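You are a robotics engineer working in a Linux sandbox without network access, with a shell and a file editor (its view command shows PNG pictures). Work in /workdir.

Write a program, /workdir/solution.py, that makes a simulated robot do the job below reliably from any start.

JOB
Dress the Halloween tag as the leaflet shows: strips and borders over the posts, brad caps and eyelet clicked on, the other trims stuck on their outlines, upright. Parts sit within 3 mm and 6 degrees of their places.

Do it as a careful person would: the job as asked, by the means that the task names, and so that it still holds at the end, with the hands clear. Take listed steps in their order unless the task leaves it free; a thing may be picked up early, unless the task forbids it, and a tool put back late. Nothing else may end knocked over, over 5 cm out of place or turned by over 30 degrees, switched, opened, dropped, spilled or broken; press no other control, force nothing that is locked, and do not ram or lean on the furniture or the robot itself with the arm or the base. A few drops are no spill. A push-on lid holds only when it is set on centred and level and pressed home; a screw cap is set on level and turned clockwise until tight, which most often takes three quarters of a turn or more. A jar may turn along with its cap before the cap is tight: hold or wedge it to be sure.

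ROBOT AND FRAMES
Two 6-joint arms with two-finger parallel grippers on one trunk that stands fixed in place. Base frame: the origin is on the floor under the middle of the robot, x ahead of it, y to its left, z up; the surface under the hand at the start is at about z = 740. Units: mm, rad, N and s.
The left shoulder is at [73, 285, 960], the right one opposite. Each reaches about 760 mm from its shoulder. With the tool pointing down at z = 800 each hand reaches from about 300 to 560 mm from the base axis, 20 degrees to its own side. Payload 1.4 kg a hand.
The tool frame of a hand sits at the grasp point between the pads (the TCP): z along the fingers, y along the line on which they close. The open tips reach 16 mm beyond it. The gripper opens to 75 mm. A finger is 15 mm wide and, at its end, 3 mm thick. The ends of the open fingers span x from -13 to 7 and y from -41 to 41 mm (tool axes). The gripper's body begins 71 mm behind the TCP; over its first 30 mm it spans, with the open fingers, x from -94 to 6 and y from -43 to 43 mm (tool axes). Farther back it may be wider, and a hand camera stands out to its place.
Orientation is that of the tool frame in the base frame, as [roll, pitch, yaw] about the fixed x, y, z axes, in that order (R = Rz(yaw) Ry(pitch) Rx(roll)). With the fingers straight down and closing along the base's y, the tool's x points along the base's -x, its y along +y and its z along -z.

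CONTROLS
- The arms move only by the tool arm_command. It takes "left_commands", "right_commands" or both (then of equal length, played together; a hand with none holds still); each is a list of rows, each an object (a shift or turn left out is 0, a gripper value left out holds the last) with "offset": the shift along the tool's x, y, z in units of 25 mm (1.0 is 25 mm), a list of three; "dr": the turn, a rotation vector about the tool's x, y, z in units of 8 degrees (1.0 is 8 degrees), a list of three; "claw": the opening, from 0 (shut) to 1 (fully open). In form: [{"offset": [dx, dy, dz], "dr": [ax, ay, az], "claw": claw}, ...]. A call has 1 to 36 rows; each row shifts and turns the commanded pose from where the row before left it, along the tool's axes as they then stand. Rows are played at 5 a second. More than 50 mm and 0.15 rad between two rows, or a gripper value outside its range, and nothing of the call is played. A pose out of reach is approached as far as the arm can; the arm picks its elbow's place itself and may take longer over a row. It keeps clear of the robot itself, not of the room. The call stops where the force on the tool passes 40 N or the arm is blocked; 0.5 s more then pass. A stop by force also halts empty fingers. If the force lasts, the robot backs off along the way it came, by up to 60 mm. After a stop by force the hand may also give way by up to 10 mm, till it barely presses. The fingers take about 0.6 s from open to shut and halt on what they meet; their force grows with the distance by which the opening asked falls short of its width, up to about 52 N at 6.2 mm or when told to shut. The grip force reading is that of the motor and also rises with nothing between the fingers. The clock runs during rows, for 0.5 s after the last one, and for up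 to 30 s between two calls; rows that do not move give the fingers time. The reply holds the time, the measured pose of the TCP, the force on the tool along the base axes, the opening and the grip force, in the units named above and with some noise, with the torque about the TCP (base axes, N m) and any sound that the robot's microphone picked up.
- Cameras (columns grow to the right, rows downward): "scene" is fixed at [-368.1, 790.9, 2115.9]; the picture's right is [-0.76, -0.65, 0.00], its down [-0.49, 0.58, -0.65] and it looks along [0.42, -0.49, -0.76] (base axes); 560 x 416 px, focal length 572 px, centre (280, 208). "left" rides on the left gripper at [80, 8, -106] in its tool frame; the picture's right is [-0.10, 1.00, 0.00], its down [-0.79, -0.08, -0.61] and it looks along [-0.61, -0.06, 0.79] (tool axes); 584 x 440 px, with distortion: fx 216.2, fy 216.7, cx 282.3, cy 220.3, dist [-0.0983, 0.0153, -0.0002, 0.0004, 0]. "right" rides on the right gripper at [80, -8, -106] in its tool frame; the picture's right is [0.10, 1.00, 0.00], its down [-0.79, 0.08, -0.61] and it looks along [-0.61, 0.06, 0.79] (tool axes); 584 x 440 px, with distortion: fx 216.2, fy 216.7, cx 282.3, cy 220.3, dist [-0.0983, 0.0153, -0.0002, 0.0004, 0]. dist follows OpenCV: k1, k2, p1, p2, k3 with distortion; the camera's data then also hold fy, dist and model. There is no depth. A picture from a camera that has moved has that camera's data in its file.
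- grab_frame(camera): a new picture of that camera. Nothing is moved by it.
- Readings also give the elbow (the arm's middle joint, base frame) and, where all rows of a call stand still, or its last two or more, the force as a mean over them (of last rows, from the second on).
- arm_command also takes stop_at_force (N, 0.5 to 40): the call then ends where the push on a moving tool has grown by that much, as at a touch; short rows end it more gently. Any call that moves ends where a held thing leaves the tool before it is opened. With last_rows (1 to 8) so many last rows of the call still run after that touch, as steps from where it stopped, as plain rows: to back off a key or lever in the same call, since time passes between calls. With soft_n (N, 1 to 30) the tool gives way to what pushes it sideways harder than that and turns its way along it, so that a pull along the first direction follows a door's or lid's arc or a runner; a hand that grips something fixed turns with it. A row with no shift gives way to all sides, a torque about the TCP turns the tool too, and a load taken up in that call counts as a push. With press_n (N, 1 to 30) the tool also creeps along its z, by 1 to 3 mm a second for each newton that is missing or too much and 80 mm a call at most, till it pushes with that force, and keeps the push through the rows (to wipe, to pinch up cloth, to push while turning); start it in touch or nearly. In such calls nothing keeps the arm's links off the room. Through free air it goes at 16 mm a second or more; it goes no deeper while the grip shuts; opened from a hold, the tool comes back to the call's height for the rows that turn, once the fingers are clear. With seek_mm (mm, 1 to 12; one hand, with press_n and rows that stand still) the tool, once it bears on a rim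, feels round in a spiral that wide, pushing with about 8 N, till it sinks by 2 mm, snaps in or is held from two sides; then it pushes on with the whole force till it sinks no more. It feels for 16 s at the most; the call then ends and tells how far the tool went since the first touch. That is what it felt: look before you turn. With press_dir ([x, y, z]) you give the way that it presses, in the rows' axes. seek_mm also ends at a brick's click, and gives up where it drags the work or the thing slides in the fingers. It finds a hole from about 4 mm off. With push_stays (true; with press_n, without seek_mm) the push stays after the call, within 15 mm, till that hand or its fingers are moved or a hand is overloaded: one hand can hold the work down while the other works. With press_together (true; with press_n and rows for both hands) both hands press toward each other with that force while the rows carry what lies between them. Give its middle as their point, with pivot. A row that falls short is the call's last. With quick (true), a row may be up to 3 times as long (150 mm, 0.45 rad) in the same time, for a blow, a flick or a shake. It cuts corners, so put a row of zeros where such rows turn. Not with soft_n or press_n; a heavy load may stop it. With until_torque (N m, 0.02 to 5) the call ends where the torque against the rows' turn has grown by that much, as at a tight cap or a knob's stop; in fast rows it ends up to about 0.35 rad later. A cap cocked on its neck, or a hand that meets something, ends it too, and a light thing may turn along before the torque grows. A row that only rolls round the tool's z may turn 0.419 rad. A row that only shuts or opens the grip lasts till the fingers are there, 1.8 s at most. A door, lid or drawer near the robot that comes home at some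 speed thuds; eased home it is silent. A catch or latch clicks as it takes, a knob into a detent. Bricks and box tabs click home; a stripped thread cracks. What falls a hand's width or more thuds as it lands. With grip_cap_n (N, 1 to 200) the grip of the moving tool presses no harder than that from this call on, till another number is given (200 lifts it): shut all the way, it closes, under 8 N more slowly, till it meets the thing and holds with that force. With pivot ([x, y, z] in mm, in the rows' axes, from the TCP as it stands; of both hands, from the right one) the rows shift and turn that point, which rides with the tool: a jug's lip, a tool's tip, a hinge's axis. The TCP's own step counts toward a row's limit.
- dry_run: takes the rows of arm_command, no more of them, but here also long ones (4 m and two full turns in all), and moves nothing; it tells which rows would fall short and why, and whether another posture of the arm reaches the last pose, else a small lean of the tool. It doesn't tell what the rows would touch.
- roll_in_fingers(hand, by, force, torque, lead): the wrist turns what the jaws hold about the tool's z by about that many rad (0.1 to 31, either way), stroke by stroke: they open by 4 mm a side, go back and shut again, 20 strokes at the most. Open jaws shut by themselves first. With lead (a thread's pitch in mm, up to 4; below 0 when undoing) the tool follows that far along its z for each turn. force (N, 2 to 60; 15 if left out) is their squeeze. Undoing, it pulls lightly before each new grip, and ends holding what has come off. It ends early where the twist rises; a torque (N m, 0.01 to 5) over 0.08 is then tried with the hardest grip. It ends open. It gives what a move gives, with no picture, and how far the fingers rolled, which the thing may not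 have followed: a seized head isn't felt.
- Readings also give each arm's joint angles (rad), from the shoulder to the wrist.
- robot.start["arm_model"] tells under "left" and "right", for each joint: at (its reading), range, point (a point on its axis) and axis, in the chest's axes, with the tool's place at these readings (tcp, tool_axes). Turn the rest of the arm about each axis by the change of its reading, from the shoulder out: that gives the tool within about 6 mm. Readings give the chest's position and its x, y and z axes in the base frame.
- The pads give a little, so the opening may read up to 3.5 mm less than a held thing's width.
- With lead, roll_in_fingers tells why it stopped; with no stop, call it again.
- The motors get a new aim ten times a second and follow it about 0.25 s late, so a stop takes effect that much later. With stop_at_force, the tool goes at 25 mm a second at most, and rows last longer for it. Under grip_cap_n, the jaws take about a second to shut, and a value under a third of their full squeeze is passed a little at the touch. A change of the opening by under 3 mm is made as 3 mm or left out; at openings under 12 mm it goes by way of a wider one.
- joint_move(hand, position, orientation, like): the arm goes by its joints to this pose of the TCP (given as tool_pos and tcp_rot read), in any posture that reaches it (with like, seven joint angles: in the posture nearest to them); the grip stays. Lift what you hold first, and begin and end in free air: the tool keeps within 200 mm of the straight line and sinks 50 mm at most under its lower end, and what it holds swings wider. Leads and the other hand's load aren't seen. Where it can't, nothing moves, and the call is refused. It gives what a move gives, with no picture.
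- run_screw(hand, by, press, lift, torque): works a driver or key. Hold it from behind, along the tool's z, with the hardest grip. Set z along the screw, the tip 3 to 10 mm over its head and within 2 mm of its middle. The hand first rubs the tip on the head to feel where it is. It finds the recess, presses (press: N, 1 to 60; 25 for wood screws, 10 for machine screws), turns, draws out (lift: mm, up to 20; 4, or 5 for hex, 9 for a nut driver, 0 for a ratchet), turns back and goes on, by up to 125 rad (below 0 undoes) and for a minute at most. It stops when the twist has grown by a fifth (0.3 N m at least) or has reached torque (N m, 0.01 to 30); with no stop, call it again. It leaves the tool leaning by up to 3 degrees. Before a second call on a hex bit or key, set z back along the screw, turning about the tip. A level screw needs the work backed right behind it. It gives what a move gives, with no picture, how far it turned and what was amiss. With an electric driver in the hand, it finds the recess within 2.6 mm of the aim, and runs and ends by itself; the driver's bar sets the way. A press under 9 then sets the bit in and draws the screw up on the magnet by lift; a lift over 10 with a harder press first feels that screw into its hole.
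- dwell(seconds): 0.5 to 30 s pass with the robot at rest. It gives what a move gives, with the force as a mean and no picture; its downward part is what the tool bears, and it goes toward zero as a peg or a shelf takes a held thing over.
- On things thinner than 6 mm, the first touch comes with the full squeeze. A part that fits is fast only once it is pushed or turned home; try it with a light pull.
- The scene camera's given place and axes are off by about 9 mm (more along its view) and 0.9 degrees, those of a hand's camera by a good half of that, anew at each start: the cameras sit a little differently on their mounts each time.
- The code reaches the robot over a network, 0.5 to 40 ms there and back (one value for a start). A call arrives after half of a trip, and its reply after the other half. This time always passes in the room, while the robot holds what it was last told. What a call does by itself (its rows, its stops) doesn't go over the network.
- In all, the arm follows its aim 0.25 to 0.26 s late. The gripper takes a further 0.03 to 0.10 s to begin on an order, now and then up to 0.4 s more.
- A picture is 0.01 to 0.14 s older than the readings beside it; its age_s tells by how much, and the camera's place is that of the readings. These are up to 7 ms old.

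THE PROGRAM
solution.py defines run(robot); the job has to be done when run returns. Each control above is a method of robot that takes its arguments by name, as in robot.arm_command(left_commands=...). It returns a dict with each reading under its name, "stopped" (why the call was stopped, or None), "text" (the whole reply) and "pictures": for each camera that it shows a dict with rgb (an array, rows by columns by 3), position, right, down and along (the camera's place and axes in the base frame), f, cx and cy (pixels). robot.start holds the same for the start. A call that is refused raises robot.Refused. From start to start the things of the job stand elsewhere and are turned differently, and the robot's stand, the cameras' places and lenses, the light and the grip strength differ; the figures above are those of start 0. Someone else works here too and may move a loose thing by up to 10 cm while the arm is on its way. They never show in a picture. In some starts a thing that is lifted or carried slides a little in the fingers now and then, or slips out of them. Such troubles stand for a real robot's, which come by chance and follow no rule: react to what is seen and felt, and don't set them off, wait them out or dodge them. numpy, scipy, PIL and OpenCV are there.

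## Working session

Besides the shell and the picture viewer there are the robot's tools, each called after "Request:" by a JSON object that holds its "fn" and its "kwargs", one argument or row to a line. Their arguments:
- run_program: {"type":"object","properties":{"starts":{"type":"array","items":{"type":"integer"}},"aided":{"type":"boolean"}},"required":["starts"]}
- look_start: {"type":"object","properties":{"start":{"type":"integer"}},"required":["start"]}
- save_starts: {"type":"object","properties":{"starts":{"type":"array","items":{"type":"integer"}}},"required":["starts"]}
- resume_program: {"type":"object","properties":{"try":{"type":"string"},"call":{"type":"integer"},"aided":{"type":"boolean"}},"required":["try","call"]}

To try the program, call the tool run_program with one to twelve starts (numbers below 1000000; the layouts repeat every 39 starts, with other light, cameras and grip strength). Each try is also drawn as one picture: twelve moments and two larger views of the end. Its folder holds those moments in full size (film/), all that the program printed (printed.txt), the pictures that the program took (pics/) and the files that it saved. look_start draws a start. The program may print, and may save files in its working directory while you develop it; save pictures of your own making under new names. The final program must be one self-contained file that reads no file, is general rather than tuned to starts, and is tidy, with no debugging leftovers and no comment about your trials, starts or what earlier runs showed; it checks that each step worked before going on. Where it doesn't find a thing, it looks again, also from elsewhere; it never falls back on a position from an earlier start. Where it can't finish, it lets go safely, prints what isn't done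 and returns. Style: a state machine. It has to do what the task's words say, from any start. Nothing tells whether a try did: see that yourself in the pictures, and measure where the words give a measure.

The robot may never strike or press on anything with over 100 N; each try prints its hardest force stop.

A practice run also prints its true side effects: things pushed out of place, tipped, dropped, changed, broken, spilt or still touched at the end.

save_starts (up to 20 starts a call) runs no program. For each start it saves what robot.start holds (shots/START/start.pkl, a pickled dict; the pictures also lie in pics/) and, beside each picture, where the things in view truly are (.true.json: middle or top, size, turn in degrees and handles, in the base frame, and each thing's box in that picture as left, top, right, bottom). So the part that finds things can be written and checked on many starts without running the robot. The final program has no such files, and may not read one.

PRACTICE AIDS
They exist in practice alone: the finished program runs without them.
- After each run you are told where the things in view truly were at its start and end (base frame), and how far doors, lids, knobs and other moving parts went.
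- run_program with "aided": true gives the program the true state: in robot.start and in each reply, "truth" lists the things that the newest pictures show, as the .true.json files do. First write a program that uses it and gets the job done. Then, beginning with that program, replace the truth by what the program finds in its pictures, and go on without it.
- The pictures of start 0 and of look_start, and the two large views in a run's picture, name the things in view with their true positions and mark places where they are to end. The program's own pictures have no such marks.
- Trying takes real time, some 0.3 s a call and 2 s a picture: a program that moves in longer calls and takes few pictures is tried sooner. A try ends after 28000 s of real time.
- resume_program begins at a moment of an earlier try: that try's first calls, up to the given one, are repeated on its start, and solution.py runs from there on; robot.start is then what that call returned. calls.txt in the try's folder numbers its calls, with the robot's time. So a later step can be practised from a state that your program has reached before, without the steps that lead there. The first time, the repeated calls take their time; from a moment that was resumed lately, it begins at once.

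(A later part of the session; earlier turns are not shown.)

```bash
cd /workdir && cat src/g_plan.py src/f_bench.py
```

```text
# ---------------------------------------------------------------- planning a move

class Fix(enum.Enum):
    POSTS = "over its posts"
    CLICK = "clicked on"
    GLUE = "stuck on"
    NONE = "set aside"


@dataclass(eq=False)
class Place:
    """Where a part is to go, and how it is fixed there."""
    kind: Kind
    pose: np.ndarray
    fix: Fix
    item: Item = None
    tries: int = 0


def leaflet():
    """The places in the order of the leaflet."""
    return [Place(STRIP, flat(-12, -50, 0), Fix.POSTS), Place(STRIP, flat(-12, 50, 0), Fix.POSTS),
            Place(BONES, flat(76, 0, 3), Fix.POSTS), Place(PUMPKINS, flat(-100, 0, 3), Fix.POSTS),
            *(Place(CAP, flat(*post, 6), Fix.CLICK) for post in POSTS),
            Place(CAT, flat(33, 0, 0), Fix.GLUE), Place(BAT, flat(48.7, -10, 5), Fix.GLUE),
            Place(POISON, flat(-20, 20.5, 0), Fix.GLUE), Place(VENOM, flat(-20, -20.5, 0), Fix.GLUE),
            *(Place(kind, flat(-59, y, 0), Fix.GLUE) for kind, y in zip(ROSETTES, (28, 0, -28))),
            Place(EYELET, flat(*EYELET_HOLE, 0), Fix.CLICK)]


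@dataclass(eq=False)
class Hold:
    pose: np.ndarray        # of the part, in the tool's frame
    width: float
    cost: float = 0.0


@dataclass
class Stance:
    cost: float
    tool: np.ndarray
    gap: float              # how far the fingers may open there


@dataclass
class Plan:
    cost: float
    arm: Arm
    hold: Hold
    pick: Stance
    place: Place


TILTS = (-33, -26, -17, -8, 0, 8, 16, 22, 28, 34, 39, 44, 48)       # degrees; beyond them the hand meets the ground
ROLLS = [(4, 0), *itertools.product((7, 10, 13, 16, 19), (-1.5, 0))]    # degrees, and mm that the fingertips stay higher
PAD = pairs(7, TIP, -7, TIP, -32, -13, 7, -13)                      # a finger's inner face, in the tool's x and z
PAD_EDGES = ConvexHull(PAD).equations
PAD_SPOTS = np.stack(np.meshgrid(np.arange(-10, 9, 0.5), np.arange(4, 18, 0.2)), -1).reshape(-1, 2)
PICK_GAPS = ((14, 3, 0.0), (14, 1, 0.3), (10, 1, 0.7), (6, 1, 1.8), (3, 0, 4.0))    # opening beyond the width, margin, cost
PUT_GAPS = ((11, 2, 0.0), (7, 2, 0.05), (7, 1, 0.2), (4, 1, 0.7), (3, 0, 1.5))
ENGAGED = 8.0           # a part whose holes are this low on the posts may be let go
HOVER = 22.0
LYING = {kind: 92 if kind is EYELET else 90 for kind in (CAP, EYELET, *ROSETTES)}     # degrees of lean


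def cheapest(options):
    return min(filter(None, options), key=lambda option: option.cost, default=None)


def tilt_cost(degrees):
    return ((degrees - 6) / 30) ** 2


def strain(q):
    """How awkward the arm stands."""
    near = np.maximum(0.25 - np.minimum(q - JOINT_LOW, JOINT_HIGH - q), 0).sum()
    straight = (max(0.0, 1.05 - q[2]) / 0.28) ** 2 + (max(0.0, ELBOW_STEADY - q[2]) / 0.11) ** 2
    return straight + 4 * near + 0.2 * abs(q[5]) + 0.3 * abs(q[4] - math.pi / 2)


def upward(tilt):
    """The vertical in the x and z of a tool that is tilted by so many degrees."""
    return -np.array([math.sin(tilt * DEG), math.cos(tilt * DEG)])


@functools.lru_cache(None)
def pad_spot(wall, tilt, *floors):
    """Where on the pads the middle of a part's wall lies best, and what the rest of the wall costs.

    The tool has this tilt against the part.  Each floor is a tilt against the ground and how far
    below the middle of the wall the fingers may then reach.
    """
    spots = PAD_SPOTS
    for against, depth in floors:
        spots = spots[(spots @ upward(against)) - (PAD @ upward(against)).min() <= depth]
    if not len(spots):
        return None, math.inf
    samples = spots[:, None] + np.linspace(-0.5, 0.5, 7)[:, None] * (wall[1] - wall[0]) * upward(tilt)
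    inside = -1.5 * np.log(np.exp((samples @ PAD_EDGES[:, :2].T + PAD_EDGES[:, 2]) / 1.5).sum(-1))
    cover = (1 - np.exp(-np.maximum(inside + 1, 0) / 2.5)).mean(1)
    x, z = spots[cover.argmax()]
    return np.array([x, 0, z]), 0.5 / max(cover.max() - 0.12, 1e-3)


def slants(place):
    """By how many degrees a part may lean when it is brought to this place."""
    if place.fix is Fix.NONE:
        return (0, 5, -5, 9, -9) + (15, -15, 22, -22) * (lean_of(place.pose) < 0.1) if place.kind.round else (0,)
    return (0, 3, -3, 6, -6) if place.fix is Fix.POSTS else (0, 7, 10, 12, 14, 16, 18) if place.kind is EYELET else (0,)


def standing(kind, lean):
    """How high the middle of its wall lies when a round part leans by so many degrees."""
    return float(((EZ * np.mean(kind.wall) - kind.corners) @ tipped(lean)[2]).max())


@functools.lru_cache(None)
def flat_holds(kind):
    """Holds of a flat part.  A rolled hand reaches farther, but its upper finger must go deep or it slips over the edge."""
    middle, holds = np.mean(kind.wall), []
    rolls = [(0, 0), (0, 1.7)] + [(side * roll, lift) for side in (1, -1) for roll, lift in ROLLS] * (kind.tips < 0)
    for (x, y, heading, width), flip, tilt, (roll, lift) in itertools.product(kind.grips, (-90, 90), TILTS, rolls):
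        spot, cost = pad_spot(kind.wall, tilt, (tilt, middle - kind.tips - lift))
        if cost < 5:
            turn = tool_turn((heading + flip) * DEG, tilt * DEG, roll * DEG)
            tool = frame((x, y, middle - width / 2 * abs(turn[2, 1])) - turn @ spot, turn)
            cost += 2 * tilt_cost(tilt) + abs(roll) * (0.35 + 0.1 * lift) + math.hypot(x, y) / 25
            holds.append(Hold(inv(tool), width, cost))
    return sorted(holds, key=lambda hold: hold.cost)


@functools.lru_cache(None)
def round_holds(kind, lean, goal_lean, final, leans):
    """Holds that take a round part from one lean to another; all angles in degrees."""
    middle, holds = np.mean(kind.wall), {}
    for tilt, sign, goal_sign, slant, lift in itertools.product(TILTS, (1, -1), (1, -1), leans, (0, 2.0, 4.0)):
        against = (tilt + sign * lean + 180) % 360 - 180
        put_tilt = (against - goal_sign * goal_lean - slant + 180) % 360 - 180
        if TILTS[0] - 1 <= put_tilt <= TILTS[-1] + 1:
            depth = middle - kind.tips if final else standing(kind, goal_sign * goal_lean + slant) - 1.5
            spot, cost = pad_spot(kind.wall, against, (tilt, standing(kind, lean) - 1.5 - lift), (put_tilt, depth))
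            if cost < 5:
                turn = tool_turn(0, against * DEG)
                hold = Hold(inv(frame(EZ * middle - turn @ spot, turn)), 2 * kind.radius,
                            cost + tilt_cost(tilt) + tilt_cost(put_tilt))
                holds.setdefault((against, *spot), hold)
    return sorted(holds.values(), key=lambda hold: hold.cost)


def resting(kind, x, y, lean=0, heading=0.0):
    """The place of a part that is set aside on the board."""
    turn = tipped(lean, heading)
    return Place(kind, frame((x, y, BOARD_Z + standing(kind, lean)) - turn @ EZ * np.mean(kind.wall), turn), Fix.NONE)


class Planner:
    """Chooses the hand, the hold and the poses that bring one part toward its place."""

    def __init__(self, arms, bench, item, margin=0.06):
        self.arms, self.item, self.kind, self.margin, self.failed = arms, item, item.kind, margin, bench.failed[item.kind]
        self.poses = {arm: arm.pose for arm in arms}
        self.relief = Relief(bench.bodies(but=item))
        self.spins = np.array([flat(0, 0, 0, turn * DEG) for turn in range(0, 360, 15 if self.kind.round else 360)])
        self.here = Place(self.kind, item.pose, Fix.NONE)
        if self.kind.round:
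            lean = round(lean_of(item.pose) / DEG) * is_propped(item.pose) or 90 * round(lean_of(item.pose) / DEG / 90)
            turn = tipped(LYING[self.kind] if lean == 90 else lean, math.atan2(item.pose[1, 2], item.pose[0, 2]) * (0 < lean < 180))
            self.here.pose = frame(item.middle - turn @ self.kind.middle, turn)
        self.pick, self.put, self.direct = map(functools.lru_cache(None), (self.pick, self.put, self.direct))

    def stance(self, arm, tools, costs, width, gaps, room, rise=0.0):
        """The best of these tool poses that is in reach and clear, if need be by rising.

        It is better for being like the pose that the hand has, and worse for being like one that has failed.
        """
        def like(other):
            apart = np.linalg.norm(tools[:, :3, 3] - other[:3, 3], axis=1)
            return np.exp(((tools[:, :3, :3] * other[:3, :3]).sum((1, 2)) - 3) / 0.12 - (apart / 90) ** 2)

        options, best = [], None
        costs = costs + 0.6 * (1 - like(self.poses[arm])) + 2.5 * sum(map(like, self.failed))
        for k in np.flatnonzero((tools[:, 2, 2] < -0.6) & (abs(tools[:, 2, 1]) < 0.45)):
            q = arm.joints_for(tools[k], self.margin)
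            if q is not None:
                options.append((costs[k] + strain(q) + self.kind.round * abs(tools[k, 2, 1]) * 8, tools[k]))
        for cost, tool in sorted(options, key=first):
            if best and cost > best.cost:
                break
            lack = max(0.0, room - self.relief.room(tool, width, 0))
            if lack <= rise and arm.joints_for(shifted(tool, EZ * HOVER), self.margin / 2) is not None:
                for extra, margin, price in gaps:
                    needed = max(lack, room - self.relief.room(tool, min(width + extra, FULL_GAP), margin))
                    if needed <= rise:
                        best = cheapest([best, Stance(cost + price + 0.2 * needed, shifted(tool, EZ * needed), width + extra)])
                    if needed <= lack:
                        break
        return best

    def pick(self, arm, hold, place, askew=False):
        """Where the tool must stand to take the part."""
        turns = [about(self.kind.middle, EX * roll * DEG) for roll in ((0, 8, -8, 16, -16) if askew else (0,))]
        tools = np.concatenate([place.pose @ self.spins @ turn @ inv(hold.pose) for turn in turns])
        return self.stance(arm, tools, 0.0, hold.width, PICK_GAPS, 0.8 if self.kind.tips > 0 else 0.0)

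    def put(self, arm, hold, place, lenient=False):
        """Where the tool must stand for the part to be at its place; once it is held, less room will do."""
        kind, back, room = self.kind, inv(hold.pose), -0.3 if lenient else 0.6
        closing = unit(back[:3, 1] * (1, 1, 0))
        axis = closing if kind.round else np.cross(closing, EZ)
        upright = place.pose @ self.spins @ flat(0, 0, 0, math.atan2(closing[0], closing[1]) * kind.round)
        poses = np.concatenate([upright @ about(kind.anchors.mean(0), axis * slant * DEG) for slant in slants(place)])
        if place.fix is Fix.NONE:
            poses[:, 2, 3] = 0.3 + carry(place.pose, kind.corners)[:, 2].min() - (poses[:, 2, :3] @ kind.corners.T).min(1)
        rise = 3.0 if place.fix is Fix.NONE else 2.0 * lenient
        if place.fix is Fix.POSTS:
            poses[:, 2, 3] += 1.5
            rise, room = ENGAGED - 1.5 - place.pose[2, 3], room - 0.3
        return self.stance(arm, poses @ back, np.abs(slants(place)).repeat(len(upright)) / 5, hold.width, PUT_GAPS, room, rise)

    def direct(self, start, place):
        """The best single move from one place to another, or None."""
        kind, best = self.kind, None
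        leans = (round(lean_of(end.pose) / DEG) for end in (start, place))
        askew = kind.round and start is self.here and place.fix is Fix.NONE and lean_of(start.pose) < 45 * DEG
        holds = round_holds(kind, *leans, place.fix is not Fix.NONE, slants(place)) if kind.round else flat_holds(kind)
        for hold, arm in itertools.product(holds, self.arms):
            if best and hold.cost > best.cost - 1.0:
                break
            pick = self.pick(arm, hold, start, askew)
            put = pick and self.put(arm, hold, place)
            if put:
                best = cheapest([best, Plan(hold.cost + pick.cost + put.cost + 0.3 * arm.parked, arm, hold, pick, place)])
        return best

    def spots(self):
        """Free spots on the board, the handiest first."""
        grid = np.stack(np.meshgrid(np.arange(-150, 130, 10), np.arange(-290, 300, 10)), -1).reshape(-1, 2)
        around = np.concatenate([ring(radius, 2 * radius) for radius in range(2, 31, 4)])
        free, spots = grid[(self.relief.height(grid[:, None] + around) == BOARD_Z).all(1)], []
        for spot in sorted(free, key=lambda spot: norm(spot) + 0.5 * norm(spot - self.item.middle[:2])):
            if all(norm(spot - other) > 55 for other in spots):
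                spots.append(spot)
        return spots[:8]

    def rests(self):
        """Places where the part may be set aside, in groups, each with where it would have to go next."""
        kind = self.kind
        if not kind.round:
            stands = [Place(kind, flat(x, y, STAND_Z), Fix.NONE) for owner, x, y in STANDS if kind in (owner, PUMPKINS if owner is BONES else None)]
            for group in (stands, *([resting(kind, *spot, 0, yaw * DEG) for yaw in (0, 45, -45, 90, -90)] for spot in self.spots)):
                yield [(rest, None) for rest in group if norm(rest.pose[:3, 3] - self.item.pose[:3, 3]) > 8
                       and self.relief.over(carry(rest.pose, kind.filling * 1.1), 3) > -0.5]
            return
        if kind is not EYELET and lean_of(self.item.pose) < 125 * DEG:
            yield from ([(resting(kind, *spot), None)] for spot in self.spots)
        for spot in self.spots:
            upright = None if kind is EYELET else resting(kind, *spot)
            yield [(resting(kind, *spot, LYING[kind], heading * DEG), upright) for heading in range(0, 360, 30)]

    def by_rest(self, reach, place):
        """The best move to a rest from which the part can go on; reach gives the move to a rest."""
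        def onward(*stops):
            stops = list(filter(None, stops))
            plans = (self.direct(a, b) for a, b in zip(stops, stops[1:]))
            return sum(plan.cost if plan else math.inf for plan in plans)

        found = []
        for group in self.rests():
            ahead = [(onward(rest, then, place), rest) for rest, then in group if then is None or reach(rest)]
            plans = [(cost, reach(rest)) for cost, rest in ahead if cost < math.inf]
            found += filter(None, [cheapest(replace(plan, cost=plan.cost + cost) for cost, plan in plans if plan)])
            if len(found) == 4:
                break
        return cheapest(found)

    def plan(self, place):
        """The next move; where the direct one is awkward, a way over a rest is weighed against it."""
        plan = self.direct(self.here, place)
        if plan and (plan.cost < 10.5 or self.kind.round):
            return plan
        plan = cheapest([plan, self.by_rest(lambda rest: self.direct(self.here, rest), place)])
        if plan is None and lean_of(self.here.pose) > 125 * DEG and norm(self.item.middle[:2] - self.spots[0]) > 50:
            return self.direct(self.here, resting(self.kind, *self.spots[0], 180))      # first to where there is room to turn it over
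        return plan

    def again(self, old, place):
        """The next move after a closer look; the rest that was chosen stays, if it is still free and needed."""
        rest = old.place
        if rest is not place and self.relief.over(carry(rest.pose, self.kind.filling), 5) > -1:
            plan = self.direct(self.here, rest)
            if plan and not (self.kind.round and self.direct(self.here, place)):
                return plan
        return self.plan(place)

    def aside(self, arm, hold, place):
        """Where a part that is in the hand can be set aside."""
        def reach(rest):
            put = self.put(arm, hold, rest)
            return put and Plan(put.cost, arm, hold, None, rest)

        return self.by_rest(reach, place)


def viewpoint(arms, relief, point, turn):
    """A hand and a pose from which its camera looks at a point, if it can from a side turned by so much."""
    options = []
    for arm, yaw, tilt, distance in itertools.product(arms, range(-90, 91, 30), (-10, 5, 20, 35), (200, 240)):
        away = point - carry(arm.base(), (60, -300 * arm.sign, 0))
        rotation, mount = tool_turn(math.atan2(away[1], away[0]) + yaw * DEG, tilt * DEG), arm.mount()
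        tool = frame(point - rotation @ (mount[:3, 2] * distance + mount[:3, 3]), rotation)
        tool = raised(tool, np.r_[BODY_SKIN, FINGERTIP], relief.highest + 18)
        q = arm.joints_for(tool, 0.1)
        if q is not None and relief.room(tool, FULL_GAP, 5) > 8:
            cost = strain(q) + abs(yaw - turn) / 40 + tilt / 20 + distance / 50 + 0.5 * arm.parked
            options.append((cost, arm, tool))
    return min(options, key=first, default=(0, None, None))[1:]


# ---------------------------------------------------------------- what lies where

STANDS = [(STRIP, 0, 105), (STRIP, 0, -105), (PUMPKINS, 100, 230), (BONES, 35, 230), (CAT, -40, 230), (BAT, -124, 230),
          (POISON, 95, -190), (VENOM, 95, -270)]
SIGHT, FAR_SIGHT = 240.0, 330.0     # how far a round part cannot be missed, and can still be told
PALE_FIXTURES = [corners for corners in FIXTURES if corners[:, 2].max() == STAND_Z] + [LEAFLET, FLOOR]


def tipped(degrees, heading=0.0):
    """The turn that leans a part's axis so far toward this heading."""
    return rot(EZ * heading) @ rot(EY * degrees * DEG)


def lean_of(pose):
    return math.acos(np.clip(pose[2, 2], -1, 1))


# How a round part may rest: its lean in degrees, the headings to try, whether it is propped on something,
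# and the handicap of that guess.
RESTS = [(CAP, 0, 1, False, 0), (CAP, 180, 1, False, 0), (CAP, 90, 12, False, 0.08),
         (EYELET, 92, 24, False, 0), (EYELET, 120, 12, True, 0.12), (EYELET, 65, 12, True, 0.15),
         (EYELET, 0, 1, False, 0.2), (EYELET, 180, 1, False, 0.2),
         *((kind, *rest) for kind in ROSETTES
           for rest in ((0, 1, False, 0), (25, 8, True, 0.06), (180, 1, False, 0.12), (90, 8, False, 0.12)))]


def sighted(eye, point, height):
    """Where the line of sight through a point has this height."""
    return eye + (point - eye) * (eye[2] - height) / (eye[2] - point[2])


def levels_along(ground, eye, point, above):
    """The levels on which a thing may lie whose middle, so far above them, is on this line of sight."""
    def near(level):
        return set(np.round(ground.height(sighted(eye, point, level + above)[:2] + ring(3, 4))).tolist())

    met = {level for level in set.union(*map(near, (TABLE_Z, BOARD_Z, STAND_Z))) if level < 15}
    return [level for level in met if level in near(level)] or sorted(met)[:1]


def settled(ground, eye, kind, pose):
    """A propped part, slid along the line of sight to where it just touches the ground."""
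    steps = np.arange(-12.0, 12.5)
    shifts = steps[:, None] * unit(pose[:3, 3] - eye)
    gaps = ground.over(carry(pose, kind.filling) + shifts[:, None])
    return shifted(pose, shifts[np.argmin(abs(gaps) + 0.15 * abs(steps))])


def is_propped(pose):
    return 4 < (lean_of(pose) / DEG) % 90 < 86


def level_spread(pose, mm, degrees, yaw=0.0):
    """Covariance of a pose in its own axes, from its scatter along and about level axes with this yaw."""
    own = np.kron(np.eye(2), pose[:3, :3].T @ rot(EZ * yaw))
    return own @ spread(mm, degrees) @ own.T


def resting_doubt(pose, sideways, propped, yaw=15.0):
    """Covariance of a thing that lies level or else is propped on something."""
    height, lean = (3.0, 20.0) if propped else (0.3, 0.5)
    return level_spread(pose, (sideways, sideways, height), (lean, lean, yaw))


@dataclass(eq=False)
class Item:
    """One part of the kit, where it was last seen."""
    kind: Kind
    pose: np.ndarray
    distance: float = math.inf                      # from how far
    placed: bool = False

    @property
    def middle(self):
        return carry(self.pose, self.kind.middle)

    def corners(self):
        return [carry(self.pose, body.corners) for body in self.kind.bodies]

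    def off_sight(self, eye, point):
        """How far it lies beside the line of sight through a point."""
        return norm(np.cross(self.middle - eye, unit(point - eye)))


class Bench:
    """The parts that have been found, kept up to date from each picture."""

    def __init__(self):
        self.items = []
        self.failed = collections.defaultdict(list)     # for each kind, the poses of the tool that did not work

    def loose(self, kind):
        return [item for item in self.items if item.kind is kind and not item.placed]

    def bodies(self, but=None):
        return FIXTURES + [corners for item in self.items if item is not but for corners in item.corners()]

    def blockers(self, but=None):
        return [(body, item.pose) for item in self.items if item is not but for body in item.kind.bodies]

    def ground(self, but=None):
        """The heights of what may bear a loose part."""
        flats = [corners for item in self.items if item is not but and not item.kind.round for corners in item.corners()]
        return Relief([corners for corners in FIXTURES if corners[:, 2].max() < POST_HEIGHT] + flats)

    def identify(self, view, ground, hue, point):
        """The round part that best explains a patch of this hue, or None."""
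        eye, guesses, results = view.pose[:3, 3], [], []
        pale = PALE_FIXTURES + [corners for item in self.items if not item.kind.round for corners in item.corners()]
        for level in levels_along(ground, eye, point, 7):
            portrait = Portrait(view, sighted(eye, point, level + 7), hue, pale)
            for kind, lean, count, propped, handicap in RESTS:
                if kind.hue == hue and portrait.share_seen > 0.85:
                    turns = [tipped(lean, 2 * math.pi * k / count) for k in range(count)]
                    share, middle, turn = max(((*portrait.match(kind, turn), turn) for turn in turns), key=first)
                    middle = sighted(eye, middle, level + ((kind.middle - kind.corners) @ turn[2]).max())
                    guesses.append((share - handicap, kind, frame(middle - turn @ kind.middle, turn), propped))
        for merit, kind, guess, propped in guesses:
            if merit > max(0.4, max(map(first, guesses)) - 0.15):
                fit = view.fit(kind.shape, guess, resting_doubt(guess, 2.0, propped), view.reach(guess, 2.0))
                if fit.score > 0.3 and merit + 0.5 * fit.score > 0.85:
                    pose = settled(ground, eye, kind, fit.pose) if propped else fit.pose
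                    results.append((merit + 0.5 * fit.score, Item(kind, pose, norm(pose[:3, 3] - eye))))
        return max(results, key=first)[1] if results else None

    def notice(self, view):
        """Take in the round parts that a picture shows anew or from nearer, and forget those that are gone."""
        eye, ground = view.pose[:3, 3], self.ground()
        known = {hue: [corners for item in self.items if item.kind.hue == hue and (item.placed or not item.kind.round)
                       for corners in item.corners()] + [LEAFLET, FLOOR] + POST_BODIES * (hue == GOLD_HUE) for hue in HUES}
        view.heed([])
        patches = view.patches(known)
        for item in [item for item in self.items if item.kind.round and not item.placed]:
            distance = norm(item.middle - eye)
            if distance < min(SIGHT, 1.2 * item.distance) and self.in_view(view, item):
                if not any(hue == item.kind.hue and item.off_sight(eye, point) < 12 for hue, point in patches):
                    self.items.remove(item)
        for hue, point in patches:
            same = [item for item in self.items if item.kind.round and item.kind.hue == hue and item.off_sight(eye, point) < 12]
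            old = min(same, key=lambda item: item.off_sight(eye, point), default=None)
            if old is None and norm(point - eye) < FAR_SIGHT or old and norm(old.middle - eye) < 0.85 * old.distance:
                view.heed(self.blockers(but=old))
                new = self.identify(view, ground, hue, point)
                if new:
                    self.enter(new, old)

    def enter(self, new, old=None):
        """Note a sighting; it stands for any loose part that was thought to be in that spot."""
        twins = [item for item in self.items if item.kind.round and norm(item.middle - new.middle) < 11]
        old = old or next(iter(twins), None)
        if old is None:
            self.items.append(new)
        elif not old.placed:
            old.kind, old.pose, old.distance = new.kind, new.pose, new.distance
            self.items = [item for item in self.items if item is old or item.placed or item not in twins]

    def in_view(self, view, item):
        view.heed(self.blockers(but=item))
        return view.sees(item.middle + at_height(ring(8, 6), 3), 2.0).all()

    def fit(self, view, item, cov, slack):
        """Fit a part that is within the slack of where it is thought to be; a small one's size tells nothing of its distance."""
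        view.heed(self.blockers(but=item))
        fit = view.best_fit(item.kind.shape, item.pose, cov, view.reach(item.pose, slack))
        if item.kind.radius < 25:
            sight, turn = unit(carry(fit.pose, item.kind.middle) - view.pose[:3, 3]), item.pose[:3, :3]
            weight = turn @ np.linalg.solve(cov[:3, :3], sight @ turn)
            fit.pose = shifted(fit.pose, sight * (weight @ (item.pose - fit.pose)[:3, 3]) / (weight @ sight))
        return fit

    def seek(self, view, item, centre):
        """The pose of a flat part that lies anyhow around this point, or None."""
        kind, eye, ground, results = item.kind, view.pose[:3, 3], self.ground(but=item), []
        view.heed(self.blockers(but=item))
        step = min(3.0 / kind.radius, 0.15)
        count = int(math.pi / step / (2 if kind in TWO_FACED else 1))
        guesses = [(item.pose, is_propped(item.pose))]
        for found in view.scan(kind.shape, centre, 115, -1.0, yaw_of(item.pose) + np.arange(-count, count + 1) * step):
            for level, propped in ((STAND_Z, False), (0, False), (BOARD_Z, False), (TABLE_Z, False), (-1, True)):
                top = sighted(eye, found[:3, 3] + EZ * kind.height, level + kind.height)
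                guesses.append((flat(*top[:2], level, yaw_of(found)), propped))
        for guess, propped in guesses:
            if abs(ground.over(carry(guess, kind.filling * 0.9))) < (12 if propped else 1.6):
                fit = view.fit(kind.shape, guess, resting_doubt(guess, 3.0, propped, 4.0), view.reach(guess, 3.0))
                if fit.sure:
                    pose = settled(ground, eye, kind, fit.pose) if propped else fit.pose
                    results.append((fit.count * fit.score * (0.8 if propped else 1.0), pose))
        return max(results, key=first)[1] if results else None

    def confirm(self, view, item):
        """Find a part anew in a picture that was aimed at it; tell whether it is there."""
        item.distance = math.inf
        self.notice(view)
        if not item.kind.round:
            pose = self.seek(view, item, item.pose[:3, 3])
            item.pose = item.pose if pose is None else pose
            return pose is not None
        return item in self.items and item.distance < math.inf
```

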